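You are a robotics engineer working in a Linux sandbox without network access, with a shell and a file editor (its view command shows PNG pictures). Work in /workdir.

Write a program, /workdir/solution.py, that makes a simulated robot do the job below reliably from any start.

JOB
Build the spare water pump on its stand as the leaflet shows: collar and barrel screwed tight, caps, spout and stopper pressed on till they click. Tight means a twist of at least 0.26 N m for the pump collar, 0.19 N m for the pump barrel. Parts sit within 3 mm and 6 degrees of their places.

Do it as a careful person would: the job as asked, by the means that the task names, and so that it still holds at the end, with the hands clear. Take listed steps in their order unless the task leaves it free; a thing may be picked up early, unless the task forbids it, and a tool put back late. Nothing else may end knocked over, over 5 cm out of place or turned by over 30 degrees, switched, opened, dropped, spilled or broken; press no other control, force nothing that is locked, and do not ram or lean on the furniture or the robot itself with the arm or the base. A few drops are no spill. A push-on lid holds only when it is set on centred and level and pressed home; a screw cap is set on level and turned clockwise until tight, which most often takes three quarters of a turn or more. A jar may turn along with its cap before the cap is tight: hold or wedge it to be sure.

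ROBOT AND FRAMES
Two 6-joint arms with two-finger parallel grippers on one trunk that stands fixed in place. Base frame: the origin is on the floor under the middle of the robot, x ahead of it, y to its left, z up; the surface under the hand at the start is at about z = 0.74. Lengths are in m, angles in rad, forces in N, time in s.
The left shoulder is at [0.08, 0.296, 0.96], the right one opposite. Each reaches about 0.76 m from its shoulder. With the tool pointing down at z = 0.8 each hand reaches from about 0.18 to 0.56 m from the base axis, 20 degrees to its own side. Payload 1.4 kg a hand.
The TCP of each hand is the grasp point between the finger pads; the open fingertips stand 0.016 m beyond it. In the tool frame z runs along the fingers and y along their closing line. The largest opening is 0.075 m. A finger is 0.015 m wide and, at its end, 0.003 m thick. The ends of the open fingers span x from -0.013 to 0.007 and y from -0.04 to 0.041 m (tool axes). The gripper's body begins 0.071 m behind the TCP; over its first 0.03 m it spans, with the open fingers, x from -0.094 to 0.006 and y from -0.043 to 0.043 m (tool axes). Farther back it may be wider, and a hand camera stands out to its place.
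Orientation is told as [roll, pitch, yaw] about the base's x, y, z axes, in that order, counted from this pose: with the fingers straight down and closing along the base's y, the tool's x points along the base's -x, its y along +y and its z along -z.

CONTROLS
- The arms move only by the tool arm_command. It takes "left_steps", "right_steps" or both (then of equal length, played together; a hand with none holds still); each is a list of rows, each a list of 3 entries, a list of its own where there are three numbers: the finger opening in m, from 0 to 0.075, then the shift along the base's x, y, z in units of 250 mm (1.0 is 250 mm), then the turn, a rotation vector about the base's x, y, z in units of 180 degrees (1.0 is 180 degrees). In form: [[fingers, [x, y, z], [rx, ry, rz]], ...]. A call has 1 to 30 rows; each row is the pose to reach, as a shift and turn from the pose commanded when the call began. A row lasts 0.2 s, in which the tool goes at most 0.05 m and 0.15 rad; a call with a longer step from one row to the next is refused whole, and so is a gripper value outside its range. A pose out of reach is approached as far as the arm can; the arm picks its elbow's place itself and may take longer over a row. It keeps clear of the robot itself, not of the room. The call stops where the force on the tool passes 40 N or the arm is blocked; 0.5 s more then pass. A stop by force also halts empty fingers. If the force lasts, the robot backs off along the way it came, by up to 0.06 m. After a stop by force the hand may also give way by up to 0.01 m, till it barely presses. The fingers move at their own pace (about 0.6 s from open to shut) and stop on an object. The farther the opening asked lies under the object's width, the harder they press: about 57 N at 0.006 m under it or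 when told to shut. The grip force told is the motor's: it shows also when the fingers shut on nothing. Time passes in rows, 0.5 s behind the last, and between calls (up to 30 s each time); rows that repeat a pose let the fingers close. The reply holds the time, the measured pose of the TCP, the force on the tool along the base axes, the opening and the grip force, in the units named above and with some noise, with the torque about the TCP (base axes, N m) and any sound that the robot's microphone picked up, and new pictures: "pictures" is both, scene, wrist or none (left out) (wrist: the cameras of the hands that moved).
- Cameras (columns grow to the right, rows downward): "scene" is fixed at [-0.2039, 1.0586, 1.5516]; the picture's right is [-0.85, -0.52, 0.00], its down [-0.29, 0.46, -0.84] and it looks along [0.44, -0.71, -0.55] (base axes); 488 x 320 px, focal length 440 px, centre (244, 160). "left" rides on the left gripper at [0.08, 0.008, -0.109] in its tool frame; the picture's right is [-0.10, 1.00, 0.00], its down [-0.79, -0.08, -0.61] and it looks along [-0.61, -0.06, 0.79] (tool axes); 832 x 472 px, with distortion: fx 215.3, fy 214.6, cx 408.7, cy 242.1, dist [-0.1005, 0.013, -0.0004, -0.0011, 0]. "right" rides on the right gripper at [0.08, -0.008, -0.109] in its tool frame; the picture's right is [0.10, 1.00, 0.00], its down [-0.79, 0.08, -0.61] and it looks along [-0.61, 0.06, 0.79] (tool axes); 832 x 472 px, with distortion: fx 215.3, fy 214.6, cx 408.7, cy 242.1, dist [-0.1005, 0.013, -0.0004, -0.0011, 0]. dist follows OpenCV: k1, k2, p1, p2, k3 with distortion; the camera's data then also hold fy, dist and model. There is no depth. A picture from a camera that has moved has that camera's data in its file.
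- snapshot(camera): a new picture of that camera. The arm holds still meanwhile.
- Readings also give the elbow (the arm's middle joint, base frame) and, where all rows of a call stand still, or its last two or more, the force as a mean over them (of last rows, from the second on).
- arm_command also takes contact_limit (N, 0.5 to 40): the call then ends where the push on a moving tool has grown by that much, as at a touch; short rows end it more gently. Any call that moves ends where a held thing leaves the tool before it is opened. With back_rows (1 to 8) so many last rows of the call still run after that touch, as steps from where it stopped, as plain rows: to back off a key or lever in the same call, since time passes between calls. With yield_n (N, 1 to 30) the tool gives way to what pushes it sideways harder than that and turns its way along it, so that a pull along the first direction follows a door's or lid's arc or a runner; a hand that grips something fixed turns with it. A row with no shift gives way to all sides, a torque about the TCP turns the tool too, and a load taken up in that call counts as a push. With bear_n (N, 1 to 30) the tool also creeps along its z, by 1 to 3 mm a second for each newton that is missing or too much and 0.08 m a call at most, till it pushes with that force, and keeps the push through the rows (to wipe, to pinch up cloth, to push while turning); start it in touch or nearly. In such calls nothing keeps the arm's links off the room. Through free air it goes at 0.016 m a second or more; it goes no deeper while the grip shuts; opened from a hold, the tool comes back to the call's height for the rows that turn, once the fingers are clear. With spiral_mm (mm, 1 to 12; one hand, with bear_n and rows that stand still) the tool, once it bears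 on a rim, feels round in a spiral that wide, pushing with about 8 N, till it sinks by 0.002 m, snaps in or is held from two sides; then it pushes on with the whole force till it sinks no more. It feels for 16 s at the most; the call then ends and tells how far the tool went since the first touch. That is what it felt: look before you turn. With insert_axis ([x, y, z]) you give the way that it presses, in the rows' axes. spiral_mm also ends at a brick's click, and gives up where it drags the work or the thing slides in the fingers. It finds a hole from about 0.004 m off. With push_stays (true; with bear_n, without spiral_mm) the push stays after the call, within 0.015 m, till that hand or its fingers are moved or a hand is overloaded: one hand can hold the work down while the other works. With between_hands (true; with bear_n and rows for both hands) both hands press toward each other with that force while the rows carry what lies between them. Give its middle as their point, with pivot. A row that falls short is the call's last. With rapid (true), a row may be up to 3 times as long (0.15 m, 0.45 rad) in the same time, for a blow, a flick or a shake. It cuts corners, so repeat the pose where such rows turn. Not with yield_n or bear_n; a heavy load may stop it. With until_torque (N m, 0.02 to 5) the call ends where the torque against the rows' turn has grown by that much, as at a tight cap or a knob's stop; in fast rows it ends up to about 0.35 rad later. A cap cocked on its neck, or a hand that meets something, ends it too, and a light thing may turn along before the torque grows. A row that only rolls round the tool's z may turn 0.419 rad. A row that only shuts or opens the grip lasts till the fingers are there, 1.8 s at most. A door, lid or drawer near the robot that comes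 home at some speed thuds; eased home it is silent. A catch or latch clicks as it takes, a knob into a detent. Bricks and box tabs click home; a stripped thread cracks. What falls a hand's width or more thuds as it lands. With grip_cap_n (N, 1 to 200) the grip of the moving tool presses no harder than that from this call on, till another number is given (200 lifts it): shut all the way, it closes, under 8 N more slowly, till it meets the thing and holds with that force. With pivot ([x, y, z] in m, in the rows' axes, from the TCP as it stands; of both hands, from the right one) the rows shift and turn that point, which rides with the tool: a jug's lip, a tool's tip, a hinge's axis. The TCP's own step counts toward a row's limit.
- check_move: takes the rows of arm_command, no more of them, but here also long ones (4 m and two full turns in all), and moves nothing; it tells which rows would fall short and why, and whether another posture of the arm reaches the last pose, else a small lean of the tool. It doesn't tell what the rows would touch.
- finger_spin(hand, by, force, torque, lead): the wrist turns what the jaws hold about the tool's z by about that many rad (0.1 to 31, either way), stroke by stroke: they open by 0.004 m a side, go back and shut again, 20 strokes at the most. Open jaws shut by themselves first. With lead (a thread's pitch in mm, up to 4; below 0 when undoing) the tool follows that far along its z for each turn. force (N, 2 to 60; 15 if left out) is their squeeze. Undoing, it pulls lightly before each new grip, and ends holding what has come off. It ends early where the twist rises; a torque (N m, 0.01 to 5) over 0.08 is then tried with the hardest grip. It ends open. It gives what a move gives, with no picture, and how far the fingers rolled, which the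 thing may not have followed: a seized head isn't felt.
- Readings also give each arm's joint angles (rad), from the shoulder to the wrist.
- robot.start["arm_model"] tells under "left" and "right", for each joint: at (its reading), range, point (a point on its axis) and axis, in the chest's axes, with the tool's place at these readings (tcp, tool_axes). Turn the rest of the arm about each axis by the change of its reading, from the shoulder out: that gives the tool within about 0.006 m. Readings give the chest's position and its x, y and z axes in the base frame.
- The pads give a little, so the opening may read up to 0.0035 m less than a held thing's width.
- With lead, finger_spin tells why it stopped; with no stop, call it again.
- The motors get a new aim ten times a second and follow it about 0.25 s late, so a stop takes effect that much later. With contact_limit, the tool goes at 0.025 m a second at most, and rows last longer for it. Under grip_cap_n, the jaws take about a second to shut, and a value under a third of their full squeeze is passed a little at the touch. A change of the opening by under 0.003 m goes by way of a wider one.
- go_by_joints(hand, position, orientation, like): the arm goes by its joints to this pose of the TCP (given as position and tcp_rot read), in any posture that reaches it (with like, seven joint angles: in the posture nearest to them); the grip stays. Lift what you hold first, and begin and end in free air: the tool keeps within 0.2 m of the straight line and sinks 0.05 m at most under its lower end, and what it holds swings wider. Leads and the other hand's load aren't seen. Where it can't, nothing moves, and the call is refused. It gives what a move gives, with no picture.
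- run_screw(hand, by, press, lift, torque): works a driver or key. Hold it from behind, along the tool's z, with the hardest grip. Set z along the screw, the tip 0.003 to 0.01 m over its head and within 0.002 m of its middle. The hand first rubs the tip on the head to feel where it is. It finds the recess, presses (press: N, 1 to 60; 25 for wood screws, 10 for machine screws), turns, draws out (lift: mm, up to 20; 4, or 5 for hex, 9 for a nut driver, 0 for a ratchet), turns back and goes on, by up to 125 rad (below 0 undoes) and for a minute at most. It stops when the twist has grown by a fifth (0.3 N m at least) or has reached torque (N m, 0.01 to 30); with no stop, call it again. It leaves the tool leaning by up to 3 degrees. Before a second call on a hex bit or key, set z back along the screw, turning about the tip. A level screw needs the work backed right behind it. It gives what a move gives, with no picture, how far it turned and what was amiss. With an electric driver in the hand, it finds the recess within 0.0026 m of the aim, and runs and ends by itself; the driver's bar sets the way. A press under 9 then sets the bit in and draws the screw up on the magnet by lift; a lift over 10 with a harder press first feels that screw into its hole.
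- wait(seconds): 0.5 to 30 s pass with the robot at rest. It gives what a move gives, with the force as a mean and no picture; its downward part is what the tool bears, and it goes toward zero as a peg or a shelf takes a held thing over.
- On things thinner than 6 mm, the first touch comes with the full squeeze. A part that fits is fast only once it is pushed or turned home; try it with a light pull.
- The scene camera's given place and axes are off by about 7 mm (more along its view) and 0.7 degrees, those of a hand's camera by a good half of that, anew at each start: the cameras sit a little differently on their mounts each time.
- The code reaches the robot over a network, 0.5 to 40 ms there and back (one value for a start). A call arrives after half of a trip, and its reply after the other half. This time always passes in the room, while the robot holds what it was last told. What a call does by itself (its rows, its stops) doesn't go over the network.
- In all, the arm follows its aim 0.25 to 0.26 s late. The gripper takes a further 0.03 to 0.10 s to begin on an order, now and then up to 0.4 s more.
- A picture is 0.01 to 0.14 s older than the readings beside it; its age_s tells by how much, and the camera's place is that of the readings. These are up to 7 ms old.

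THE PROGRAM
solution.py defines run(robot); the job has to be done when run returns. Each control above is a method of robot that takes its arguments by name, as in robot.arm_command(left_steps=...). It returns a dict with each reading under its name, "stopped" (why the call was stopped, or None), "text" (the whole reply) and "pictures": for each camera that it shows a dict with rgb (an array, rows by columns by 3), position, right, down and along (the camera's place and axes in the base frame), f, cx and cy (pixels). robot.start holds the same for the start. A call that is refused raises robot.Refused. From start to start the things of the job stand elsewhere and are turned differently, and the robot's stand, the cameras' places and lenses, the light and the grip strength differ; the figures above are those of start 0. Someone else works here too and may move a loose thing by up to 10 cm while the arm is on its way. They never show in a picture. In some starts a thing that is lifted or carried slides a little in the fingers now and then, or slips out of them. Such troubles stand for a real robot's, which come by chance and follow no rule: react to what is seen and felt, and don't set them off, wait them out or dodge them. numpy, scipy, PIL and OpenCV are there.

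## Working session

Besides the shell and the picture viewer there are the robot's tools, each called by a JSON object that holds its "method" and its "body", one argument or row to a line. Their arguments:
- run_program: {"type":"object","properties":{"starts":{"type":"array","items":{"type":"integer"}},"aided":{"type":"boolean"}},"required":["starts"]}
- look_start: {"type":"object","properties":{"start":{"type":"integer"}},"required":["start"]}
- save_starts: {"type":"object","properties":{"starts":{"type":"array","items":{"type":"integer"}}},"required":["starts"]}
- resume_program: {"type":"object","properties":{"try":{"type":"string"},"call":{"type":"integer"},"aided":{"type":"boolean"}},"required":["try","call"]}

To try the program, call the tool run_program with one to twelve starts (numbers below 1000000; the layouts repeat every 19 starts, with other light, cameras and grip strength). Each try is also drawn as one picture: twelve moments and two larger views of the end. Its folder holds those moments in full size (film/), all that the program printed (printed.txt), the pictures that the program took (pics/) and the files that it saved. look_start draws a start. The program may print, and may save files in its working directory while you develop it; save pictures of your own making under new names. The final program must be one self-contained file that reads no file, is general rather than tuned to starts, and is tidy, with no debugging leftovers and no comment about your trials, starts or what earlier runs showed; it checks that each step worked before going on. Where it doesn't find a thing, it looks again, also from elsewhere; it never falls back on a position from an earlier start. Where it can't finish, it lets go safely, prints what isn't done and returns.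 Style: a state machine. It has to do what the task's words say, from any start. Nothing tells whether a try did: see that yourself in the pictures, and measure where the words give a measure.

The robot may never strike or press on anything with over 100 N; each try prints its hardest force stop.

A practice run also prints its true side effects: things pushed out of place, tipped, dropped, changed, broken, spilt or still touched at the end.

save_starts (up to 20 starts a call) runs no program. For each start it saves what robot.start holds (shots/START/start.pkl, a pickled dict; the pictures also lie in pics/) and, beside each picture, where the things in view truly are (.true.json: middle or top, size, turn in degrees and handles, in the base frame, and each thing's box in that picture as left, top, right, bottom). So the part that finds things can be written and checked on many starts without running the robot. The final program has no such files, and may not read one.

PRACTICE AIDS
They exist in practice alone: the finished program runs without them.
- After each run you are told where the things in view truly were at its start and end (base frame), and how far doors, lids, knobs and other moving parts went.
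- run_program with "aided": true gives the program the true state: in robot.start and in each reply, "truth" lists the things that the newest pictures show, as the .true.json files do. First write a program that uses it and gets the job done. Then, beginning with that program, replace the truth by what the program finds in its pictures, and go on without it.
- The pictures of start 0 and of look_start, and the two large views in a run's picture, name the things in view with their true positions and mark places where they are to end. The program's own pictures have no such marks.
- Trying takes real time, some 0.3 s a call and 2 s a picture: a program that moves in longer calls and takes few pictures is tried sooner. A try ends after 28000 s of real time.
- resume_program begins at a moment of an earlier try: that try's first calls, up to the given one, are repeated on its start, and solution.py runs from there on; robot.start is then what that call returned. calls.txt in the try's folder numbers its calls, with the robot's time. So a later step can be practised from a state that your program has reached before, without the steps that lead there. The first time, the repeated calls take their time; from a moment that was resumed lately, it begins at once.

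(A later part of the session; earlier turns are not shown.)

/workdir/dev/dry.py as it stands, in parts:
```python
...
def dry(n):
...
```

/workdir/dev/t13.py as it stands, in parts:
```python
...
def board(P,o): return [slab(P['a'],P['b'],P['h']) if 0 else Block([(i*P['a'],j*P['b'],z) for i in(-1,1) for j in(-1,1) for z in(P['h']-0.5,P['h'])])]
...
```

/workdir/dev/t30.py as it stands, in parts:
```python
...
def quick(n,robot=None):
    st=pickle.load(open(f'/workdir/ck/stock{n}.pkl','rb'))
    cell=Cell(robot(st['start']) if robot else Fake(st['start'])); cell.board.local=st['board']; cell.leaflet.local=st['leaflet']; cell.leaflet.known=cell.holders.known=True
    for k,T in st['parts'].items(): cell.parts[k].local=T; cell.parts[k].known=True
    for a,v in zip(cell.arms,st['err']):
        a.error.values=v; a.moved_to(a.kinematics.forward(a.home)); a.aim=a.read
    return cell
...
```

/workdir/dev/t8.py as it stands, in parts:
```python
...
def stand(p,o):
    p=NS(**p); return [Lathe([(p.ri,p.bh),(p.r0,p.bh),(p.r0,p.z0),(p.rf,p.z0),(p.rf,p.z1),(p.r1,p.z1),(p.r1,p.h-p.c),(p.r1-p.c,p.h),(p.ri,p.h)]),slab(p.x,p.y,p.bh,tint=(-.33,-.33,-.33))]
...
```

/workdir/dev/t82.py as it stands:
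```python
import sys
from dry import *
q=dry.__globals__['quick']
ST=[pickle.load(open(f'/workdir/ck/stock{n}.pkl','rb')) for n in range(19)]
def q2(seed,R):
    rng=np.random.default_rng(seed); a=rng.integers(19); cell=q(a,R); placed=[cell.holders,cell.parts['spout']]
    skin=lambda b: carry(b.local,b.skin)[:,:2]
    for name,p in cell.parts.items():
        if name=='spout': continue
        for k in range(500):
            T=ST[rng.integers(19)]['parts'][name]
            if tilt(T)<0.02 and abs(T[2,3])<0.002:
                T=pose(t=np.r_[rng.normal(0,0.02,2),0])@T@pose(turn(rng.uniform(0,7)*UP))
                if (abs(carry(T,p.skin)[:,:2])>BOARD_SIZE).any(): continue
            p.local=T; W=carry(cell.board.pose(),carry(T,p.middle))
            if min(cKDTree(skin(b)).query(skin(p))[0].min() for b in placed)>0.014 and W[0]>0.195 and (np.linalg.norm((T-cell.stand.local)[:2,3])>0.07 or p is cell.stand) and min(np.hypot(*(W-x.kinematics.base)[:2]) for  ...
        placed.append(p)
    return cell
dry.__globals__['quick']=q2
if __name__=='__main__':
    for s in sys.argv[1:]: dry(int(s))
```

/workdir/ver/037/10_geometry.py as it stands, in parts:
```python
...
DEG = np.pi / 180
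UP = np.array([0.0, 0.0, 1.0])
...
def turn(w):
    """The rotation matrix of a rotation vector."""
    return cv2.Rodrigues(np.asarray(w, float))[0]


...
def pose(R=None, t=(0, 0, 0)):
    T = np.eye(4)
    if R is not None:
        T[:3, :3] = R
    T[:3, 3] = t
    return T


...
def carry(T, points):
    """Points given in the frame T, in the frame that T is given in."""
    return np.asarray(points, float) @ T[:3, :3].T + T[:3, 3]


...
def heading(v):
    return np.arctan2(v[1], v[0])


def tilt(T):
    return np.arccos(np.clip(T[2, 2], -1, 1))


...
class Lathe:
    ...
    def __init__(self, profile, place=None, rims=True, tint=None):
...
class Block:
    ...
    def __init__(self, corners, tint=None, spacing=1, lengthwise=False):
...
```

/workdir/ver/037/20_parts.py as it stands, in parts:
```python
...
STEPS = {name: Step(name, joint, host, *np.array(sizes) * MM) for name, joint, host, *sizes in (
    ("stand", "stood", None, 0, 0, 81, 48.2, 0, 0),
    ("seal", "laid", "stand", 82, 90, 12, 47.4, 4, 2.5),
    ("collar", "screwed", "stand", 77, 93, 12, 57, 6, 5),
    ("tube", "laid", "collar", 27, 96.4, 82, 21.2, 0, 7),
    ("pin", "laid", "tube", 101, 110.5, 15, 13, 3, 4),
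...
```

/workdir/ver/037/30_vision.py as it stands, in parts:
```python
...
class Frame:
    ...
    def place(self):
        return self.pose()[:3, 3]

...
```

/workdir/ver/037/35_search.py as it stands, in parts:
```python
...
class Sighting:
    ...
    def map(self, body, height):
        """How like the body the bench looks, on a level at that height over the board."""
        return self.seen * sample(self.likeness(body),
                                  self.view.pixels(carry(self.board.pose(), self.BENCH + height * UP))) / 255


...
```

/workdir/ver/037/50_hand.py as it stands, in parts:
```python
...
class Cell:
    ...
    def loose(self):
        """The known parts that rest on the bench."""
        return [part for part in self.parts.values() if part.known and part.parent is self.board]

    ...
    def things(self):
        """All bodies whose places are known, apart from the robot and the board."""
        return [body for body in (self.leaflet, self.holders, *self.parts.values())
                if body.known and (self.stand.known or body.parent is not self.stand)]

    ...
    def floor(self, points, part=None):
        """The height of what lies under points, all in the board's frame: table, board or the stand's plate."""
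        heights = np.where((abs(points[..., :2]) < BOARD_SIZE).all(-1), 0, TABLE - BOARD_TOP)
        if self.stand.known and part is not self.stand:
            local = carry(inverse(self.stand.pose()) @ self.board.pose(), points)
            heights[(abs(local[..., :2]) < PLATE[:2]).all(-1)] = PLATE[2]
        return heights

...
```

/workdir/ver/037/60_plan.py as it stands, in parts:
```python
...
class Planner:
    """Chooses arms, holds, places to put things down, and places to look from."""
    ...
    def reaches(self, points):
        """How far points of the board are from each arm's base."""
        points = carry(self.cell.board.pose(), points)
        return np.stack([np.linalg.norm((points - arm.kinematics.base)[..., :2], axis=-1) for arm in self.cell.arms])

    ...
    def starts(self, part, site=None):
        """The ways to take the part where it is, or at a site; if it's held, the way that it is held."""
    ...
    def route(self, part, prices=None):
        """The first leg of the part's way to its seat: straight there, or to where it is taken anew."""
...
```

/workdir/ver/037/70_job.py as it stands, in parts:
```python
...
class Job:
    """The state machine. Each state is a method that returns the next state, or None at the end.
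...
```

```bash
cd /workdir; cat src/50_hand*
```

```text
class Setback(Exception):
    """A move or a step didn't go as planned."""


class Arm:
    """One arm: its frames in the belief, and its moves. Goals are true poses of the tool, aims are as read."""

    OPEN, NARROW = 0.075, 0.03
    SHAKE = np.array([0.006, 0.02, -0.02, 0.018, 0.016, 0.012])    # enough to overcome each joint's friction
    LAG_LIMITS = np.array([[-0.005, -0.005, -0.003, -0.03, -0.03, -0.03], [0.005, 0.005, 0.008, 0.03, 0.03, 0.03]])

    def __init__(self, cell, side):
        start = cell.robot.start
        self.cell, self.side, self.opening, self.held, self.pinch = cell, side, self.OPEN, None, None
        self.kinematics = Kinematics(start["arm_model"][side], start["chest position"])
        self.error = ArmError(cell.belief, self.kinematics)
        self.tool, self.read = Frame(cell.belief, self.error), np.eye(4)
        self.fingers = Body(cell.belief, "fingers", finger_solids(self.OPEN), DARK, self.tool)
        self.hand = Body(cell.belief, "hand", hand_solids(self.OPEN), DARK, self.tool)
        self.note(start)
        self.aim, self.lag, self.free = self.read, np.zeros(6), None
        outward = np.sign(self.kinematics.base[1]) * 35 * DEG
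        self.home = self.kinematics.joints(pose(hand_axes(outward, -0.3), self.kinematics.base * [1, 1, 0]
                                                + turn(outward * UP) @ [0.28, 0, 1.02]))
        self.mount = inverse(self.read) @ camera_pose(start["pictures"][side])
        self.camera = Camera(cell.belief, self.tool, self.mount, doubt(3, 3, 0.35, 0.35))

    def note(self, reply):
        """Take the arm's readings from a reply."""
        roll, pitch, yaw = reply[self.side + "_tcp_rot"]
        self.moved_to(pose(hand_axes(yaw, pitch, roll), reply[self.side + "_position"]))
        self.gap, self.force = reply[self.side + "_finger_gap"], np.array(reply[self.side + "_contact_force"])
        self.fingers.shape(finger_solids(round(self.gap, 4)))
        self.hand.shape(hand_solids(round(self.gap, 3)))

    def moved_to(self, read):
        """Note a new pose as read; the small errors of the last one hold less the farther it is."""
        change = inverse(self.read) @ read
        moved = np.linalg.norm(change[:3, 3]) / 0.1 + np.linalg.norm(rotvec(change[:3, :3])) / 0.5
        self.read = read
        self.error.note(read)
        if moved > 0.01:
            self.cell.belief.fade(self.tool, np.exp(-moved), doubt(0.6, 0.6, 0.1, 0.15))

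    def pose(self):
        return self.tool.pose()

    def reading_for(self, goal):
        return self.error.reading_for(goal @ inverse(self.tool.local))

    def joints(self):
        return self.kinematics.joints(self.read)

    def joints_for(self, goal):
        return self.kinematics.joints(self.error.reading_for(goal, 1))

    def ahead(self, read):
        """The aim at which the soft arm comes to rest at a reading."""
        return pose(turn(self.lag[3:]) @ read[:3, :3], read[:3, 3] + self.lag[:3])

    def aim_for(self, goal):
        return self.ahead(self.reading_for(goal))

    def call(self, aims, **options):
        """Send the arm through some aims. Tells why it ended short, if it did."""
        aims = [self.kinematics.within_reach(aim) for aim in aims]
        rows = [[min(self.opening, self.OPEN), list((T[:3, 3] - self.aim[:3, 3]) / 0.25),
                 list(rotvec(T[:3, :3] @ self.aim[:3, :3].T) / np.pi)] for T in aims]
        reply = self.cell.note(self.cell.robot.arm_command(**{self.side + "_steps": rows}, **options))
        self.cell.listen(self, reply["text"])
        stop = reply["stopped"] or ("out of reach" if "out of reach" in reply["text"] else None)
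        self.aim = self.read if stop else aims[-1]
        if self.held and self.gap < 0.5 * STEPS[self.held.name].width:
            part = self.held
            self.cell.lose(part)
            raise Setback(f"the {part.name} slipped out of the fingers")
        return stop

    @staticmethod
    def line(start, end, stride=0.048, twist=0.145):
        step, spin = end[:3, 3] - start[:3, 3], rotvec(end[:3, :3] @ start[:3, :3].T)
        count = int(max(np.linalg.norm(step) / stride, np.linalg.norm(spin) / twist)) + 1
        return [pose(turn(spin * k / count) @ start[:3, :3], start[:3, 3] + step * k / count)
                for k in range(1, count + 1)]

    def follow(self, aims, **options):
        """Like call, for any number of aims at any distance."""
        aims = [T for a, b in zip([self.aim] + aims, aims) for T in self.line(a, b)]
        while aims:
            turns = [np.linalg.norm(rotvec(a[:3, :3].T @ b[:3, :3])) for a, b in zip([self.aim] + aims, aims)]
            count = min(30, int((np.cumsum(turns) < 3.1).sum()))
            stop, aims = self.call(aims[:count], **options), aims[count:]
            if stop:
                return stop
        return None

    def go(self, aims):
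        """Like follow, but a stop is a setback."""
        stop = self.follow(aims)
        if stop:
            raise Setback(f"the {self.side} arm was stopped: {stop}")

    def straight(self, goal, stride=0.012):
        self.go(self.line(self.aim, self.aim_for(goal), stride))

    def move(self, way):
        """Shift the hand; where it can't rise straight, the whole arm leans back."""
        aim = pose(t=way) @ self.aim
        if self.kinematics.room(self.kinematics.joints(aim)) < 0:
            aim = self.kinematics.forward(self.kinematics.joints(self.aim) - [0, way[2] / 0.42, 0, 0, 0, 0])
        if way.any():
            aims = self.line(self.aim, aim, 0.005)
            self.go(self.shaken(aims, [0.5] * len(aims)) + aims[-1:])

    def shaken(self, aims, strengths):
        """Aims with all joints rocking about them, so that friction can't hold the joints back."""
        rows = []
        for k, (aim, strength) in enumerate(zip(aims, strengths)):
            signs = np.array([(-1) ** ((k + 1) // 2)] + 5 * [(-1) ** (k // 2)])
            rows.append(self.kinematics.forward(self.kinematics.joints(aim) + strength * self.SHAKE * signs))
        return rows

    def settle(self, goal, tries=1, within=doubt(0.3, 0.75)):
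        """Come to rest at a goal in free air, learning how far the arm stays behind its aim."""
        wanted = self.reading_for(goal)
        for _ in range(tries):
            aim = self.ahead(wanted)
            aims = self.line(self.aim, aim, 0.006)[:-1]
            self.go(self.shaken(aims + [aim] * 12, [0.7] * len(aims) + list(np.linspace(1.05, 0.15, 12))) + [aim])
            miss = np.r_[(wanted - self.read)[:3, 3], rotvec(wanted[:3, :3] @ self.read[:3, :3].T)]
            if miss[2] < -9 * MM or np.hypot(*miss[:2]) > 10 * MM:
                raise Setback(f"something is in the way of the {self.side} hand")
            gain = 0.4 + 0.3 * ramp(abs(miss) / ([MM] * 3 + [0.004] * 3), 1, 4)
            self.lag = np.clip(self.lag + gain * miss, *self.LAG_LIMITS)
            if np.linalg.norm(miss[:3] / within[:3]) < 1:
                return

    def glide(self, goal, strength=0.75, rows=8):
        """Go a short way in touch with things, rocking slightly."""
        aims = self.line(self.aim, self.aim_for(goal), 0.002)
        aims += aims[-1:] * max(2, rows - len(aims))
        self.go(self.shaken(aims, [strength] * len(aims)) + aims[-1:])

    def rock(self, goal, radius):
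        """Press lightly toward a goal while circling around it."""
        aim = self.aim_for(goal)
        aims = [pose(t=radius * turn(k * 15 * DEG * UP)[:, 0]) @ aim for k in range(24)] + [aim] * 4
        self.go(self.shaken(aims, [0.9] * len(aims)) + [aim])

    def relax(self):
        """Stop pressing on whatever the hand touches."""
        self.go(self.line(self.aim, self.ahead(self.read), 0.006))

    def grip(self, opening, **options):
        self.opening = opening
        self.call([self.aim] * 3, **options)

    def release(self, opening):
        """Open the fingers, but not against anything beside them. A light push down lasts until they let go."""
        before, rest = self.gap, self.ahead(self.read)
        excess = (rest - self.aim)[2, 3] - 0.013
        if excess > 0.005:
            self.go(self.line(self.aim, lifted(self.aim, excess), 0.006))
        self.opening = opening
        self.go([rest] * 3)
        if self.gap < min(opening, self.OPEN) - 3 * MM:
            self.grip((before + self.gap) / 2)

    def hold(self, part, point):
        """Note that the fingers have closed on a point of a part."""
        lean = 1 if tilt(part.pose()) < 3 * DEG else 3
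        part.attach(self.tool)
        self.held, self.pinch = part, point
        self.centre(doubt(1 + abs(carry(part.local, point)[1]) / MM, 0.7, lean, 2))

    def centre(self, sigma):
        """The held part may have shifted by about sigma, but its axis is midway between the pads."""
        part, belief = self.held, self.cell.belief
        belief.loosen(part, sigma, self.pinch)
        points, across = self.pinch - np.outer([0, 0.02], UP), part.local[1, :3]
        rates = np.zeros((2, len(belief.spread)))
        rates[:, part.slot] = np.hstack([[across] * 2, np.cross(points, across)])
        belief.observe(rates, -carry(part.local, points)[:, 1], np.array([0.3, 0.6]) * MM)

    def calibrate(self, views):
        """Find where the camera sits on the hand: there the open fingers stand out dark in all views."""
        outline = views[0].outline(self.fingers)
        across, along = np.arange(-15, 16, 1.5), np.arange(-18, 19, 3)
        offsets = np.stack(np.meshgrid(across, across, along), -1).reshape(-1, 1, 3) * MM
        pixels = views[0].local_pixels(carry(inverse(self.camera.pose()), outline.points) - offsets)
        light = sum(np.log(cv2.blur(np.float32(view.image).mean(2), (3, 3)) + 8) for view in views) / len(views)
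        rise = sample(light, pixels + 1.5 * outline.normals) - sample(light, pixels - 1.5 * outline.normals)
        best = offsets[np.tanh(rise / 0.3).mean(1).argmax(), 0]
        self.camera.put(self.tool, self.camera.local @ pose(t=best), doubt(1.5, 2.5, 0.35, 0.35))

    def look(self):
        return self.view(self.cell.note(self.cell.robot.snapshot(camera=self.side)))

    def view(self, reply):
        picture = reply["pictures"][self.side]
        self.moved_to(camera_pose(picture) @ inverse(self.mount))
        return View(picture, self.camera)


class Cell:
    """The two arms and all that is known about the bench."""

    def __init__(self, robot):
        self.robot, self.belief, self.clicked, self.unseen = robot, Belief(), set(), 0
        self.arms = [Arm(self, side) for side in ("left", "right")]
        self.platform = Body(self.belief, "platform", PLATFORM, DARK)
        self.board = Body(self.belief, "board", BOARD, DARK, blur=0.25)
        self.holders = Body(self.belief, "holders", HOLDERS, LIGHT, self.board, blur=0.4)
        self.leaflet = Body(self.belief, "leaflet", LEAFLET, LIGHT, self.board, blur=2)
        self.parts = {name: Part(self.belief, name, self.board) for name in STEPS}
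        self.stand, self.readings = self.parts["stand"], {}
        self.note(robot.start)

    def note(self, reply):
        if "left_position" in reply or "right_position" in reply:
            self.readings = {**self.readings, **reply, "pictures": None, "text": ""}
            for arm in self.arms:
                arm.note(self.readings)
        return reply

    def listen(self, arm, text):
        """A snap tells that the part at hand has clicked on, a pop that it has come off again."""
        pressed = [part for part in self.pump() + [arm.held] if part and STEPS[part.name].joint == "pressed"]
        if not pressed:
            return
        part = min(pressed, key=lambda part: (part is not arm.held, np.linalg.norm(part.place() - arm.tool.place())))
        for sound in re.findall(r"\b(?:snap|pop)\b", text):
            self.clicked = self.clicked | {part} if sound == "snap" else self.clicked - {part}

    def other(self, arm):
        return self.arms[arm is self.arms[0]]

    def loose(self):
        """The known parts that rest on the bench."""
        return [part for part in self.parts.values() if part.known and part.parent is self.board]

    def pump(self):
        """The stand and what is on it."""
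        return [part for part in self.parts.values() if self.stand.known and self.stand in (part, part.parent)]

    def things(self):
        """All bodies whose places are known, apart from the robot and the board."""
        return [body for body in (self.leaflet, self.holders, *self.parts.values())
                if body.known and (self.stand.known or body.parent is not self.stand)]

    def own(self):
        """The pieces of the robot that get into its pictures."""
        return [self.platform] + [body for arm in self.arms for body in (arm.fingers, arm.hand)]

    def blockers(self):
        """All that may hide something in a picture."""
        return self.things() + self.own()

    def floor(self, points, part=None):
        """The height of what lies under points, all in the board's frame: table, board or the stand's plate."""
        heights = np.where((abs(points[..., :2]) < BOARD_SIZE).all(-1), 0, TABLE - BOARD_TOP)
        if self.stand.known and part is not self.stand:
            local = carry(inverse(self.stand.pose()) @ self.board.pose(), points)
            heights[(abs(local[..., :2]) < PLATE[:2]).all(-1)] = PLATE[2]
        return heights

    def seat(self, part):
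        """Where a part belongs: upright on the stand, over the part that takes it."""
        step = STEPS[part.name]
        host = self.parts[step.host]
        if host is self.stand:
            base = np.eye(4)
        else:
            base = host.local if host.parent is self.stand else inverse(self.stand.pose()) @ self.seat(host)
        place = pose(turn(heading(base[:, 0]) * UP), base[:3, 3]) @ SOCKETS.get(part.name, np.eye(4))
        return self.stand.pose() @ lifted(place, step.seat - place[2, 3])

    def lose(self, part):
        """Forget where a part is; its frame keeps the place where it was last."""
        part.attach(self.board)
        part.known = False
        for arm in self.arms:
            arm.held = None if arm.held is part else arm.held

    def sighting(self, view):
        colours = hues(view, self.board, self.own() + self.pump())
        return [Sighting(view, self.board, self.own(), colours)] if colours else []

    def study(self, arm, view, focus=(), count=6):
        """Fit the fingers, the bodies in focus and the largest others. Tells how well each shows, if at all."""
        blockers, eye = self.blockers(), view.camera.place()
        others = sorted((body for body in self.things() if body not in (*focus, self.leaflet)
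                         and view.covers(carry(body.pose(), body.middle))),
                        key=lambda body: np.linalg.norm(body.place() - eye) / min(body.size, 0.05))
        shown = {}
        for body in (arm.fingers, *others[:2], *focus, *others[2:]):
            if body in focus or len(shown) <= count:
                score = view.locate(body, blockers)
                if score is not None:
                    shown[body] = score
        view.fit([body for body, score in shown.items() if score > body.least], blockers)
        return shown

    def see(self, arm, focus=(), view=None):
        """Take a picture and learn from it. It is a setback if something in focus isn't at its place."""
        view = view or arm.look()
        shown, gone = self.study(arm, view, focus), []
        drift = view.drift(self.pump(), self.blockers()) if set(focus) & set(self.pump()) else None
        if drift is not None:
            print("The stand has shifted.")
            self.stand.local = pose(t=drift @ self.board.pose()[:3, :3]) @ self.stand.local
            self.belief.loosen(self.stand, doubt(2 + 0.4 * np.linalg.norm(drift) / MM, 0, 0, 3))
            shown = self.study(arm, view, focus)
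        for part in self.loose():
            family = [body for body in (self.pump() if part is self.stand else [part]) if body in shown]
            if any(shown[body] > body.least for body in family):
                if part is self.stand:
                    self.unseen = 0
            elif family and (part in focus or view.clear(part, self.blockers())) and self.trace(arm, view, part):
                print(f"The {part.name} was not at its place" + ("; found it again." if part.known else "."))
                gone.append(part)
        for part in gone:
            if part in focus or part is self.stand:
                raise Setback(f"the {part.name} has moved")
        return shown

    def trace(self, arm, view, part):
        """Look nearby for a part that doesn't show; tells if it's gone. The stand, often in shadow, gets some grace."""
        place, spread, part.known = part.local, self.belief.spread.copy(), False
        Finder(self, self.sighting(view)).search([part], place[:3, 3])
        if part is self.stand:
            self.unseen += 1
            if self.unseen < 4 and (not part.known or np.linalg.norm((part.local - place)[:3, 3]) < 0.01):
                part.local, self.belief.spread, part.known = place, spread, True
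                return False
        if part.known:
            self.study(arm, view, [part], 0)
        part.misses.append(place[:3, 3])
        return True

    def examine(self, arm, part):
        """See a part that is to be picked.

        On an edge it may lean, if it shows poorly it may be elsewhere, and the bellows may be end for end."""
        view, spot, blockers = arm.look(), part.local[:3, 3] * [1, 1, 0], self.blockers()
        free = part.parent is self.board and part is not self.stand
        if free and part.name != "spout" and tilt(part.local) < 30 * DEG:
            places = [place @ pose(turn(heading(part.local[:, 0]) * UP))
                      for place in Finder(self, []).poses(part, spot, part.rests[0])]
            if len(places) > 1 and view.choose(part, places, blockers, 0.05):
                self.belief.loosen(part, doubt(4, 1.5, 3, 2))
        if self.see(arm, [part], view).get(part, 0) < 0.5 and free:
            finder, part.known = Finder(self, self.sighting(view)), False
            places = [finder.spun(part, find.place) for find in finder.finds(part, part.rests, spot)
                      if find.score > 0.33]
            part.known = True
            if view.choose(part, places, blockers, 0.15, reach=4):
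                part.put(self.board, part.local, doubt(4, 1.5, 3, 5))
                self.see(arm, [part], view)
        if part.name == "bellows" and free and view.upturned(part, blockers):
            part.put(self.board, part.local @ about(part.middle, (np.pi, 0, 0)), doubt(1.5, 0.5, 0.5, 3))

    def inspect(self, arm, focus=(), lean=0.6):
        """See how a part sits in the fingers: it may have slid down in them, or turned by about `lean` degrees."""
        part, view = arm.held, arm.look()
        self.study(arm, view, count=0)
        down = -arm.pose()[2, :3] * [1, 0, 1]
        places = [pose(t=slide * MM * down) @ part.local for slide in (4, 8, 12)]
        if view.choose(part, places, self.blockers(), 0.12, 0.3, reach=2):
            print(f"The {part.name} has slid in the fingers.")
            arm.centre(doubt(1.2, 2.5, 2, 1))
        else:
            arm.centre(doubt(0.7, 1.5, lean, 0.7))
        return self.see(arm, [*focus, part], view)

    def find_spin(self, arm, part):
        """See a part that has been turned on the pump."""
        view = arm.look()
        if not part.round:
            view.choose(part, [part.local @ pose(turn(angle * DEG * UP)) for angle in range(-84, 85, 8)],
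                        self.blockers(), 0.06)
        return self.see(arm, [part], view)

    def take_stock(self, shots):
        """Find everything from scratch in pictures that are kept with their arms and readings."""
        def replay():
            for arm, readings, reply in shots:
                self.note(readings)
                yield arm, arm.view(reply)
            self.note(now)

        now, sightings = self.readings, []
        if not self.leaflet.known:
            for arm in self.arms:
                arm.calibrate([view for owner, view in replay() if owner is arm])
        for arm, view in replay():
            self.study(arm, view)
            fit_board(view, self.board, self.own())
            sightings += self.sighting(view)
        if not self.leaflet.known:
            self.leaflet.put(self.board, leaflet_guess(self.leaflet, sightings), doubt(12, 0.3, 0.1, 3))
        self.leaflet.known = self.holders.known = True
        Finder(self, sightings).search(self.parts.values())
        for arm in self.arms:
            self.belief.loosen(arm.error, 0.2 * ArmError.SIGMA)
            self.belief.loosen(arm.camera, doubt(0.5, 0.5, 0.1, 0.1))
        for arm, view in replay():
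            self.study(arm, view, count=14)
            view.fit([self.leaflet], self.blockers(), (10, 7, 5, 4, 3, 2))
```

```bash
cd /workdir/dev; cat t30.py | head -40; tail -11 /tmp/syn.txt | cut -c1-200
```

```text
from lab import *
def quick(n,robot=None):
    st=pickle.load(open(f'/workdir/ck/stock{n}.pkl','rb'))
    cell=Cell(robot(st['start']) if robot else Fake(st['start'])); cell.board.local=st['board']; cell.leaflet.local=st['leaflet']; cell.leaflet.known=cell.holders.known=True
    for k,T in st['parts'].items(): cell.parts[k].local=T; cell.parts[k].known=True
    for a,v in zip(cell.arms,st['err']):
        a.error.values=v; a.moved_to(a.kinematics.forward(a.home)); a.aim=a.read
    return cell
def pitch(h): return round(float(np.degrees(np.arcsin(np.clip(-h[2,0],-1,1)))))
def desc(leg): return 'NONE' if leg.cost==np.inf else '%s%d%s %.1f'%(leg.start.arm.side[0].upper(),pitch(leg.start.hold),'' if leg.end.site.seat else '>',leg.cost)
if __name__=='__main__':
  for n in map(int,sys.argv[1:]):
    cell=quick(n); P=Planner(cell); t=time.time()
    if n==0: print({k:(len(holds(p)),sorted({pitch(h.tool) for h in holds(p)})) for k,p in cell.parts.items()}, time.time()-t)
    t=time.time(); pr=P.spin_prices(cell.stand.pose())
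    print(n,P.reaches(cell.stand.local[:3,3]).round(2),pr[::2].round(1),'t %.1f'%(time.time()-t),flush=True)
120 seal:L-15/18(0.7) >0.4 o32/85 colla:L-15/18(1.8) >1.8 o32/85 tube:L12/18(0.1) >0.6 o32/140 pin:L0/18(0.2) >0.0 o32/158 valve:L0/18(0.1) >0.0 o39/141 sprin:L0/18(0.1) >0.1 o32/113 bello:R12/18(0.1)
121 seal:L-15/8(1.7) >0.4 o27/66 colla:L0/18(0.1) >1.8 o26/107 tube:L12/18(0.1) >0.6 o27/91 pin:L0/18(0.1) >0.1 o27/47 Setback: no way was found to move the valve cap. Setback: 'Sim' object has no att
122 SLIDE143 stand:L24/18(0.4) seal:L0/18(0.1) >0.0 o26/94 colla:L0/18(0.1) >3.6 o26/25 tube:L24/18(0.4) >0.5 o32/93 pin:L0/18(0.1) >0.0 o26/79 valve:L0/18(0.1) >0.1 o32/109 sprin:L12/18(0.1) >0.0 o26
123 seal:L0/18(0.1) >0.0 o26/113 colla:L36/5(3.2) >3.7 o26/81 tube:L12/18(0.2) >0.6 o32/118 pin:L0/18(0.1) >0.0 o26/90 valve:L0/18(0.1) >0.1 o26/59 sprin:L12/18(0.2) >0.0 o26/103 bello:L12/18(0.2) >0.
124 bello:L0/18(0.1) v SLIDE100 stand:L12/18(0.1) seal:L0/18(0.1) >0.0 o26/111 colla:L0/18(0.1) >1.7 o26/111 tube:L24/18(0.4) >0.5 o32/94 pin:L0/18(0.1) >0.0 o21/111 valve:R24/18(0.4) >0.0 o26/108 spr
125 seal:L0/18(0.1) >0.0 o33/91 colla:L36/12(0.9) >1.7 o21/134 tube:L12/18(0.1) >0.6 o27/105 pin:L0/18(0.1) >0.0 o27/76 valve:L0/18(0.1) >0.0 o26/91 sprin:L0/18(0.1) >0.0 o27/91 bello:L0/18(0.1) >0.0 
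126 seal:L0/12(0.3) >0.0 o27/98 colla:L0/18(0.1) >1.6 o27/113 tube:L12/18(0.1) >0.6 o27/97 pin:L0/18(0.1) >0.0 o27/68 valve:L12/18(0.1) >0.0 o27/97 sprin:L12/18(0.1) >0.0 o27/97 bello:L0/18(0.1) >0.2 
127 seal:L0/18(0.1) >0.0 o27/109 colla:L36/18(0.6) >1.9 o27/107 tube:L24/18(0.4) >0.5 o33/93 pin:L0/18(0.1) >0.0 o27/94 valve:L0/18(0.1) >0.0 o22/109 sprin:L0/18(0.1) >0.0 o22/109 bello:L0/18(0.1) >0.
128 SLIDE72 stand:R12/18(0.1) seal:L0/18(0.1) >0.0 o33/129 colla:L0/18(0.2) >1.6 o32/84 tube:L12/18(0.1) >0.6 o27/113 pin:L0/18(0.1) >0.0 o27/99 valve:L12/18(0.1) >0.0 o27/98 sprin:L12/18(0.2) >0.0 o2
129 seal:L-15/18(0.7) >0.4 o26/73 colla:L0/18(0.1) >3.4 o32/98 tube:L12/18(0.1) >0.6 o26/97 pin:L0/18(0.1) >0.0 o26/83 valve:L-15/18(0.7) >0.1 o39/137 sprin:L0/18(0.3) >0.0 o26/113 bello:L24/18(0.6) >
130 seal:L-15/18(0.7) >0.4 o26/57 colla:L0/18(0.2) >1.9 o32/110 tube:L12/18(0.2) >0.6 o33/97 pin:L0/18(0.1) >0.1 o26/69 valve:L12/18(0.2) >0.0 o27/97 sprin:L12/18(0.2) >0.0 o27/82 bello:R12/18(0.1) >0
```

```bash
cd /workdir/dev; pkill -f t82.py; cat > t83.py <<'E'
import sys
from t82 import *
G=Job.__init__.__globals__
def search(self):
    self.searches+=1
    for p in self.cell.parts.values(): p.known=True
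    return self.plan
Job.search=search
ub=Job.unblock
def unblock(self):
    cell=self.cell; part=self.todo[0]; P=self.planner
    skin=lambda b: carry(b.pose(),b.skin)
    near=sorted((cKDTree(skin(b)[:,:2]).query(skin(part)[:,:2])[0].min(),b.name) for b in cell.things() if b is not part)[:3]
    st=P.starts(part)
    keep={b:b.known for b in cell.loose() if b not in(part,cell.stand)}
    for b in keep: b.known=False
    st2=P.starts(part); r2=P.route(part).cost
    for b in keep: b.known=True
    sys.stderr.write(f"   UNBLOCK {part.name} at {part.place().round(3)} board {part.local[:3,3].round(3)} reach {P.reaches(part.local[:3,3]).round(3)} tilt {tilt(part.local)/DEG:.0f} stand {cell.stand.place().round(3)} starts {len(st)} alone {len(st2)} route alone {r2:.1f} near {[(n,round(d*1000)) for d,n in near]}\n")
    return ub(self)
Job.unblock=unblock
if __name__=='__main__':
    for s in sys.argv[1:]: dry(int(s))
E
(python t83.py 104 107 112 113 > /tmp/a.txt 2>&1 &) ; python t83.py 114 118 121 > /tmp/b.txt 2>&1; sleep 60; cat /tmp/a.txt /tmp/b.txt
```

```text
   UNBLOCK collar at [0.573 0.389 0.74 ] board [-0.348  0.239 -0.009] reach [0.52  0.859] tilt 0 stand [ 0.333 -0.004  0.749] starts 0 alone 0 route alone inf near [('valve cap', 56), ('leaflet', 73), ('holders', 94)]
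   UNBLOCK collar at [0.573 0.389 0.74 ] board [-0.348  0.239 -0.009] reach [0.52  0.859] tilt 0 stand [ 0.333 -0.004  0.749] starts 0 alone 0 route alone inf near [('valve cap', 56), ('leaflet', 73), ('holders', 94)]
   UNBLOCK collar at [0.573 0.389 0.74 ] board [-0.348  0.239 -0.009] reach [0.52  0.859] tilt 0 stand [ 0.333 -0.004  0.749] starts 0 alone 0 route alone inf near [('valve cap', 56), ('leaflet', 73), ('holders', 94)]
104 SLIDE54 stand:R12/18(0.1) seal:L0/18(0.1) >0.0 o33/129 Setback: no way was found to move the collar. Setback: no way was found to move the collar. Setback: no way was found to move the collar. Not done: collar, tube, pin, valve cap, spring, bellows, plunger, barrel, push cap, spout, stopper. | strokes [0, 0] calls 25 rows 301 pics 10 t 28
   UNBLOCK seal at [0.197 0.285 0.749] board [-0.195 -0.124  0.   ] reach [0.138 0.601] tilt 0 stand [0.357 0.097 0.749] starts 0 alone 0 route alone inf near [('valve cap', 54), ('collar', 105), ('spring', 118)]
   UNBLOCK seal at [0.197 0.285 0.749] board [-0.195 -0.124  0.   ] reach [0.138 0.601] tilt 0 stand [0.357 0.097 0.749] starts 0 alone 0 route alone inf near [('valve cap', 54), ('collar', 105), ('spring', 118)]
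   UNBLOCK seal at [0.197 0.285 0.749] board [-0.195 -0.124  0.   ] reach [0.138 0.601] tilt 0 stand [0.357 0.097 0.749] starts 0 alone 0 route alone inf near [('valve cap', 52), ('collar', 105), ('spring', 118)]
107 Setback: no way was found to move the seal. valve:L-15/18(0.7) v Setback: no way was found to move the seal. Not done: seal, collar, tube, pin, valve cap, spring, bellows, plunger, barrel, push cap, spout, stopper. | strokes [0, 0] calls 20 rows 158 pics 4 t 18
   UNBLOCK push cap at [ 0.608 -0.251  0.74 ] board [ 0.252  0.219 -0.009] reach [0.777 0.55 ] tilt 0 stand [ 0.396 -0.085  0.749] starts 0 alone 0 route alone inf near [('leaflet', 0), ('stopper', 50), ('stand', 161)]
   UNBLOCK push cap at [ 0.608 -0.251  0.74 ] board [ 0.252  0.219 -0.009] reach [0.777 0.55 ] tilt 0 stand [ 0.396 -0.085  0.749] starts 0 alone 0 route alone inf near [('leaflet', 0), ('stopper', 50), ('stand', 161)]
   UNBLOCK push cap at [ 0.608 -0.251  0.74 ] board [ 0.252  0.219 -0.009] reach [0.777 0.55 ] tilt 0 stand [ 0.396 -0.085  0.749] starts 0 alone 0 route alone inf near [('leaflet', 0), ('stand', 161), ('holders', 188)]
112 seal:L0/18(0.1) >0.7 o32/86 colla:L24/18(0.4) >1.2 o33/106 tube:L24/18(0.4) >0.5 o33/91 pin:R0/18(0.1) >0.0 o27/127 valve:L24/18(0.4) >0.0 o27/106 sprin:L24/18(0.4) >0.0 o27/106 bello:R12/18(0.1) >0.0 o27/96 plung:R12/18(0.1) >0.0 o27/96 barre:R12/18(0.1) >0.0 o27/96 Setback: no way was found to move the push cap. stopp:R0/18(0.1) v Setback: no way was found to move the push cap. Not done: push cap, spout, stopper. | strokes [6, 6] calls 255 rows 3086 pics 90 t 66
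   UNBLOCK collar at [0.611 0.502 0.74 ] board [-0.348  0.239 -0.009] reach [0.587 0.973] tilt 0 stand [0.301 0.057 0.749] starts 0 alone 0 route alone inf near [('leaflet', 41), ('holders', 94), ('tube', 101)]
   UNBLOCK collar at [0.611 0.502 0.74 ] board [-0.348  0.239 -0.009] reach [0.587 0.973] tilt 0 stand [0.301 0.057 0.749] starts 0 alone 0 route alone inf near [('leaflet', 41), ('holders', 94), ('tube', 101)]
   UNBLOCK collar at [0.611 0.502 0.74 ] board [-0.348  0.239 -0.009] reach [0.587 0.973] tilt 0 stand [0.301 0.057 0.749] starts 0 alone 0 route alone inf near [('leaflet', 41), ('holders', 94), ('tube', 101)]
113 seal:L0/18(0.1) >0.0 o33/125 Setback: no way was found to move the collar. Setback: no way was found to move the collar. Setback: no way was found to move the collar. Not done: collar, tube, pin, valve cap, spring, bellows, plunger, barrel, push cap, spout, stopper. | strokes [0, 0] calls 15 rows 187 pics 8 t 21
   UNBLOCK push cap at [ 0.608 -0.251  0.74 ] board [ 0.252  0.219 -0.009] reach [0.777 0.55 ] tilt 0 stand [0.402 0.09  0.749] starts 0 alone 0 route alone inf near [('leaflet', 0), ('stopper', 81), ('holders', 188)]
   UNBLOCK push cap at [ 0.608 -0.251  0.74 ] board [ 0.252  0.219 -0.009] reach [0.777 0.55 ] tilt 0 stand [0.402 0.09  0.749] starts 0 alone 0 route alone inf near [('leaflet', 0), ('stopper', 81), ('holders', 188)]
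   UNBLOCK push cap at [ 0.608 -0.251  0.74 ] board [ 0.252  0.219 -0.009] reach [0.777 0.55 ] tilt 0 stand [0.402 0.09  0.749] starts 0 alone 0 route alone inf near [('leaflet', 0), ('holders', 188), ('spout', 190)]
114 SLIDE88 stand:L12/18(0.1) seal:L0/18(0.1) >0.0 o26/96 colla:L0/18(0.1) >3.4 o32/81 tube:L12/18(0.1) >0.6 o32/110 pin:L0/18(0.1) >0.0 o26/96 valve:L0/18(0.1) >0.1 o26/66 sprin:L12/18(0.2) >0.0 o26/95 bello:L12/18(0.2) >0.0 o26/95 plung:L12/18(0.1) >0.0 o26/95 barre:R36/18(0.6) >0.0 o27/92 Setback: no way was found to move the push cap. stopp:R0/18(0.1) v Setback: no way was found to move the push cap. Not done: push cap, spout, stopper. | strokes [6, 6] calls 262 rows 3044 pics 92 t 64
   UNBLOCK collar at [0.565 0.498 0.74 ] board [-0.348  0.239 -0.009] reach [0.542 0.945] tilt 0 stand [0.411 0.187 0.749] starts 0 alone 0 route alone inf near [('leaflet', 59), ('holders', 94), ('tube', 164)]
   UNBLOCK collar at [0.565 0.498 0.74 ] board [-0.348  0.239 -0.009] reach [0.542 0.945] tilt 0 stand [0.411 0.187 0.749] starts 0 alone 0 route alone inf near [('leaflet', 59), ('holders', 94), ('tube', 164)]
   UNBLOCK collar at [0.565 0.498 0.74 ] board [-0.348  0.239 -0.009] reach [0.542 0.945] tilt 0 stand [0.411 0.187 0.749] starts 0 alone 0 route alone inf near [('leaflet', 59), ('holders', 94), ('tube', 164)]
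118 seal:L-15/18(0.7) >0.4 o33/145 Setback: no way was found to move the collar. Setback: no way was found to move the collar. Setback: no way was found to move the collar. Not done: collar, tube, pin, valve cap, spring, bellows, plunger, barrel, push cap, spout, stopper. | strokes [0, 0] calls 14 rows 184 pics 8 t 18
   UNBLOCK valve cap at [0.637 0.408 0.74 ] board [-0.254  0.266 -0.009] reach [0.587 0.913] tilt 0 stand [0.436 0.101 0.749] starts 0 alone 0 route alone inf near [('leaflet', 0), ('holders', 166), ('spring', 277)]
   UNBLOCK valve cap at [0.637 0.408 0.74 ] board [-0.254  0.266 -0.009] reach [0.587 0.913] tilt 0 stand [0.436 0.101 0.749] starts 0 alone 0 route alone inf near [('leaflet', 0), ('holders', 166), ('spring', 277)]
   UNBLOCK valve cap at [0.637 0.408 0.74 ] board [-0.254  0.266 -0.009] reach [0.587 0.913] tilt 0 stand [0.436 0.101 0.749] starts 0 alone 0 route alone inf near [('leaflet', 0), ('holders', 166), ('spring', 277)]
121 seal:L-15/8(1.7) >0.4 o27/66 colla:L0/18(0.1) >1.8 o26/107 tube:L12/18(0.1) >0.6 o27/91 pin:L0/18(0.1) >0.1 o27/47 Setback: no way was found to move the valve cap. Setback: no way was found to move the valve cap. Setback: no way was found to move the valve cap. Not done: valve cap, spring, bellows, plunger, barrel, push cap, spout, stopper. | strokes [6, 0] calls 111 rows 1325 pics 39 t 40
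```

```bash
cd /workdir/dev; cat > t84.py <<'E'
from t30 import *
import matplotlib
E
python -c "import matplotlib" 2>&1; cat > t84.py <<'E'
from t30 import *
from PIL import Image, ImageDraw
rows=[]
for n in range(19):
    cell=quick(n); P=Planner(cell)
    b=cell.board.pose()
    print(n,'board',b[:2,3].round(3),'yaw %.0f'%(heading(b[:,0])/DEG),'leaf',cell.leaflet.local[:2,3].round(3),'%.0f'%(heading(cell.leaflet.local[:,0])/DEG),'bases',[a.kinematics.base[:2].round(2) for a in cell.arms][0])
    for k,p in cell.parts.items():
        rows.append((n,k,p.place(),p.local[:3,3],P.reaches(p.local[:3,3]).min(),tilt(p.local)/DEG))
print()
for k in STEPS:
    r=[x for x in rows if x[1]==k]
    print(k,'x %.2f..%.2f'%(min(x[2][0] for x in r),max(x[2][0] for x in r)),'reach %.2f..%.2f'%(min(x[4] for x in r),max(x[4] for x in r)),'median local',np.median([x[3][:2] for x in r],0).round(3))
    m=np.median([x[3][:2] for x in r],0)
    print('    ',' '.join('%d:(%d,%d|%d%s)'%(x[0],*(100*(x[3][:2]-m)).round(),100*x[4],'T' if x[5]>20 else 'o' if x[3][2]<-0.005 else '') for x in r))
E
python t84.py
```

```text
Traceback (most recent call last):
  File "<string>", line 1, in <module>
    import matplotlib
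ModuleNotFoundError: No module named 'matplotlib'
0 board [0.35  0.091] yaw -90 leaf [-0.039  0.323] -0 bases [0.06 0.3 ]
1 board [0.322 0.149] yaw -90 leaf [0.032 0.327] -4 bases [0.06 0.3 ]
2 board [0.318 0.088] yaw -91 leaf [-0.145  0.325] -10 bases [0.06 0.3 ]
3 board [0.388 0.   ] yaw -90 leaf [0.041 0.306] -3 bases [0.06 0.3 ]
4 board [ 0.335 -0.   ] yaw -90 leaf [0.098 0.303] 3 bases [0.06 0.3 ]
5 board [0.368 0.156] yaw -91 leaf [-0.065  0.318] -2 bases [0.06 0.3 ]
6 board [0.34 0.1 ] yaw -90 leaf [0.017 0.304] -3 bases [0.06 0.3 ]
7 board [0.326 0.15 ] yaw -90 leaf [-0.049  0.297] -1 bases [0.06 0.3 ]
8 board [0.425 0.2  ] yaw -90 leaf [-0.073  0.283] 2 bases [0.06 0.3 ]
9 board [0.439 0.201] yaw -90 leaf [0.06  0.302] -0 bases [0.06 0.3 ]
10 board [0.333 0.149] yaw -91 leaf [-0.1    0.311] 4 bases [0.06 0.3 ]
11 board [0.337 0.05 ] yaw -90 leaf [0.081 0.299] -4 bases [0.06 0.3 ]
12 board [ 0.431 -0.003] yaw -90 leaf [0.016 0.319] -6 bases [0.06 0.3 ]
13 board [0.333 0.041] yaw -90 leaf [-0.04   0.305] 3 bases [0.06 0.3 ]
14 board [ 0.476 -0.002] yaw -89 leaf [-0.096  0.313] 1 bases [0.06 0.3 ]
15 board [0.431 0.148] yaw -90 leaf [0.002 0.314] -5 bases [0.06 0.3 ]
16 board [0.44  0.065] yaw -89 leaf [0.045 0.297] 1 bases [0.06 0.3 ]
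17 board [0.389 0.057] yaw -90 leaf [0.006 0.324] -4 bases [0.06 0.3 ]
18 board [0.334 0.035] yaw -89 leaf [-0.019  0.288] -3 bases [0.06 0.3 ]

stand x 0.26..0.55 reach 0.31..0.57 median local [0.014 0.051]
     0:(-7,4|40) 1:(8,-12|31) 2:(5,-3|39) 3:(-4,4|50) 4:(-2,1|45) 5:(-1,0|38) 6:(0,4|42) 7:(-1,0|34) 8:(3,0|43) 9:(-1,0|44) 10:(12,-4|40) 11:(-5,-4|36) 12:(6,4|50) 13:(-5,5|43) 14:(0,2|56) 15:(2,2|47) 16:(8,-12|41) 17:(3,4|51) 18:(-1,0|41)
seal x 0.18..0.57 reach 0.17..0.53 median local [-0.216 -0.049]
     0:(-8,0|25) 1:(-2,3|25) 2:(31,-8|32) 3:(2,-4|26) 4:(-14,18|41) 5:(10,18|44) 6:(-17,-4|26) 7:(-18,0|32) 8:(25,-3|31) 9:(-17,12|53) 10:(1,-6|17) 11:(22,-8|29) 12:(-9,7|39) 13:(20,0|32) 14:(12,-8|35) 15:(0,19|51) 16:(6,-6|27) 17:(-18,9|39) 18:(-5,1|23)
collar x 0.22..0.67 reach 0.19..0.64 median local [-0.281  0.051]
     0:(-2,8|43) 1:(15,-2|29) 2:(21,-15|21) 3:(7,0|38) 4:(22,-17|28) 5:(6,-1|35) 6:(-14,3|42) 7:(-12,5|44) 8:(22,-16|26) 9:(-10,-12|41) 10:(14,-8|24) 11:(-6,-16|19) 12:(-12,-11|33) 13:(-11,10|44) 14:(-14,5|52) 15:(-7,19|64o) 16:(1,5|47) 17:(5,6|44) 18:(0,6|38)
tube x 0.20..0.59 reach 0.15..0.57 median local [-0.272  0.   ]
     0:(10,-12|17) 1:(4,15|42) 2:(4,7|33) 3:(-13,5|39) 4:(3,-10|18) 5:(2,-12|21) 6:(3,-14|14) 7:(2,15|42) 8:(-7,-11|34) 9:(-3,16|57) 10:(0,-11|20) 11:(-10,12|40) 12:(-13,13|50) 13:(-4,2|29) 14:(-13,-4|38) 15:(-12,-6|39) 16:(5,-9|28) 17:(15,0|34) 18:(-11,0|29)
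pin x 0.25..0.57 reach 0.20..0.55 median local [-0.2    0.021]
     0:(-3,-12|19) 1:(-19,-6|32) 2:(-13,-3|28) 3:(30,-2|38) 4:(-2,13|43) 5:(-21,0|42) 6:(20,-11|27) 7:(26,11|45) 8:(35,10|54) 9:(11,11|51) 10:(-12,3|37) 11:(8,11|43) 12:(-19,0|40) 13:(-23,4|37o) 14:(5,5|50) 15:(36,-13|39) 16:(21,8|53) 17:(-13,-11|25) 18:(0,-8|21)
valve cap x 0.19..0.65 reach 0.19..0.60 median local [-0.237  0.019]
     0:(19,-7|29) 1:(-6,-15|19) 2:(8,1|29) 3:(-2,25|59o) 4:(-12,-6|24) 5:(-5,11|45) 6:(-10,3|35) 7:(-9,-9|25) 8:(5,4|43) 9:(13,7|46) 10:(21,-10|22) 11:(24,13|49) 12:(12,-14|31) 13:(0,-9|19) 14:(3,8|52) 15:(-7,-11|32) 16:(-5,-12|27) 17:(-9,0|35) 18:(35,2|38)
spring x 0.22..0.63 reach 0.21..0.57 median local [-0.222 -0.06 ]
     0:(12,-1|24) 1:(-10,19|42) 2:(-12,-4|20) 3:(-9,-2|25) 4:(-4,23|45) 5:(-2,0|26) 6:(-4,28|50o) 7:(11,7|27) 8:(4,18|48) 9:(16,-2|30) 10:(-20,7|39T) 11:(12,-6|22) 12:(0,-3|29) 13:(8,-3|21) 14:(-5,21|56) 15:(3,3|34) 16:(-3,3|35) 17:(18,-3|31) 18:(14,-2|26)
bellows x 0.21..0.61 reach 0.18..0.58 median local [ 0.168 -0.018]
     0:(-15,-5|31) 1:(1,11|44) 2:(4,31|57o) 3:(0,-6|28) 4:(24,2|29) 5:(-14,-12|24) 6:(1,11|42) 7:(-22,-10|18) 8:(-3,-12|33) 9:(22,0|37) 10:(9,13|42) 11:(15,8|33) 12:(-16,-6|41) 13:(-2,-7|26) 14:(24,3|45) 15:(-15,-5|34) 16:(-29,9|46) 17:(-7,-9|33) 18:(25,18|45T)
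plunger x 0.25..0.66 reach 0.21..0.62 median local [0.259 0.03 ]
     0:(-19,-4|39) 1:(12,-9|21) 2:(-1,4|35) 3:(0,4|40) 4:(16,10|41) 5:(-12,-12|35) 6:(-17,-12|34) 7:(-2,3|38) 8:(11,0|41) 9:(9,19|62o) 10:(14,-10|20) 11:(-15,4|42) 12:(-7,-5|36) 13:(-6,10|42) 14:(1,-16|28) 15:(4,-9|34) 16:(-7,8|52) 17:(14,5|41) 18:(8,-2|28)
barrel x 0.20..0.55 reach 0.16..0.49 median local [0.297 0.049]
     0:(-17,1|43) 1:(9,0|32) 2:(7,-14|16) 3:(10,10|48) 4:(-13,-2|33) 5:(-17,4|48) 6:(-1,-18|18) 7:(5,0|33) 8:(3,-15|31) 9:(0,0|47) 10:(8,11|43) 11:(-14,-13|27) 12:(-1,4|45) 13:(-5,-18|17) 14:(-14,-13|36) 15:(6,-1|41) 16:(12,2|45) 17:(10,11|49) 18:(-2,13|46)
push cap x 0.23..0.61 reach 0.19..0.56 median local [ 0.115 -0.018]
     0:(6,0|34) 1:(-21,-5|20) 2:(-27,-6|18) 3:(7,2|34) 4:(14,15|40) 5:(-26,-5|24) 6:(-18,-5|24) 7:(-31,4|28) 8:(-27,2|36) 9:(0,-6|37) 10:(5,-8|33) 11:(26,21|47o) 12:(30,7|44) 13:(14,24|49o) 14:(5,15|56) 15:(-20,9|45) 16:(-18,-5|35) 17:(15,-11|21) 18:(-10,-8|33)
spout x 0.31..0.48 reach 0.28..0.46 median local [0.241 0.   ]
     0:(0,0|32) 1:(0,0|33) 2:(0,0|29) 3:(0,0|33) 4:(0,0|27) 5:(0,0|37) 6:(0,0|32) 7:(0,0|33) 8:(0,0|44) 9:(0,0|46) 10:(0,0|34) 11:(0,0|29) 12:(0,0|37) 13:(0,0|29) 14:(0,0|42) 15:(0,0|42) 16:(0,0|40) 17:(0,0|35) 18:(0,0|29)
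stopper x 0.19..0.48 reach 0.18..0.52 median local [ 0.292 -0.081]
     0:(-26,-4|29) 1:(-1,-5|21) 2:(4,23|40) 3:(11,-1|26) 4:(-10,-6|17) 5:(7,7|30) 6:(2,22|42) 7:(13,9|27o) 8:(-13,0|38) 9:(-9,12|51) 10:(-19,-4|29) 11:(0,20|40) 12:(-11,-5|27) 13:(11,7|27) 14:(-28,-1|42) 15:(4,-4|27) 16:(11,0|30) 17:(-7,-4|24) 18:(4,1|21)
```

```bash
cd /workdir/dev; cat > t85.py <<'E'
from t30 import *
LEFT=['seal','collar','tube','pin','valve cap','spring']; RIGHT=['bellows','plunger','barrel','push cap','stopper']
rng=np.random.default_rng(0); tot=Counter(); bad=Counter()
for n in map(int,sys.argv[1:]):
    cell=quick(n); P=Planner(cell); loc={k:p.local.copy() for k,p in cell.parts.items()}
    for k,p in cell.parts.items(): p.known=k in('stand','spout')
    for group in LEFT,RIGHT:
        for src in group:
            xy=loc[src][:3,3]*[1,1,0]; r=P.reaches(xy).min(); W=carry(cell.board.pose(),xy)
            if 0.26<W[0] and r<0.44 and abs(xy[1])<0.16: continue
            for k in group:
                p=cell.parts[k]; p.known=True; res=[]
                for s in range(1 if p.round else 6):
                    z=cell.floor(xy[None])[0]
                    p.local=pose(turn((s*30+rng.uniform(0,30))*DEG*UP),xy+z*UP)
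                    st=P.starts(p); res.append(min(map(cost,st),default=np.inf))
                p.known=False
                tot[k]+=1; bad[k]+=np.mean(np.isinf(res))
                if np.isinf(res).any(): print(n,src,'->',k,W[:2].round(3),'local',xy[:2].round(3),'reach %.2f'%r,np.round(res,1),flush=True)
print({k:(round(bad[k],1),tot[k]) for k in tot})
E
(python t85.py 0 1 2 3 4 5 6 7 8 9 > /tmp/a.txt 2>&1 &) ; python t85.py 10 11 12 13 14 15 16 17 18 > /tmp/b.txt 2>&1; sleep 20; cat /tmp/a.txt /tmp/b.txt
```

```text
1 valve cap -> collar [0.189 0.446] local [-0.297 -0.133] reach 0.19 [0.7 1.  inf inf inf 0.7]
1 stopper -> push cap [ 0.197 -0.13 ] local [ 0.278 -0.127] reach 0.22 [inf]
2 seal -> collar [ 0.183 -0.002] local [ 0.092 -0.134] reach 0.32 [3.  2.6 inf inf inf 2.3]
2 seal -> tube [ 0.183 -0.002] local [ 0.092 -0.134] reach 0.32 [inf]
2 collar -> collar [0.221 0.165] local [-0.075 -0.098] reach 0.21 [0.7 0.7 inf 2.3 0.7 0.7]
2 spring -> collar [0.223 0.427] local [-0.337 -0.1  ] reach 0.21 [0.7 0.7 inf 1.7 0.7 0.7]
3 valve cap -> collar [0.653 0.255] local [-0.254  0.266] reach 0.60 [inf inf inf 1.5 1.8 inf]
4 spring -> collar [0.51  0.264] local [-0.265  0.173] reach 0.45 [0.1 0.4 inf inf 0.4 0.1]
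6 tube -> collar [0.2   0.346] local [-0.246 -0.14 ] reach 0.15 [1.9 inf inf inf 2.4 inf]
6 spring -> collar [0.557 0.357] local [-0.258  0.217] reach 0.50 [inf 1.8 0.2 0.3 0.2 inf]
7 pin -> collar [0.459 0.088] local [0.061 0.134] reach 0.45 [0.1 0.4 inf 1.7 0.4 0.1]
11 seal -> collar [0.21  0.041] local [ 0.009 -0.127] reach 0.30 [inf inf inf 2.8 1.3 2.1]
11 spring -> collar [0.221 0.15 ] local [-0.1   -0.116] reach 0.22 [0.8 0.8 1.7 inf inf 1.2]
13 barrel -> push cap [ 0.203 -0.204] local [ 0.245 -0.13 ] reach 0.17 [inf]
14 collar -> collar [0.566 0.419] local [-0.419  0.097] reach 0.52 [inf 1.2 0.6 1.4 inf inf]
15 collar -> collar [0.674 0.494] local [-0.348  0.239] reach 0.64 [0.8 0.8 0.8 inf inf inf]
{'seal': (np.float64(0.0), 21), 'collar': (np.float64(1.8), 21), 'tube': (np.float64(0.0), 21), 'pin': (np.float64(0.0), 21), 'valve cap': (np.float64(0.0), 21), 'spring': (np.float64(0.0), 21), 'bellows': (np.float64(0.0), 19), 'plunger': (np.float64(0.0), 19), 'barrel': (np.float64(0.0), 19), 'push cap': (np.float64(1.0), 19), 'stopper': (np.float64(0.0), 19)}
```

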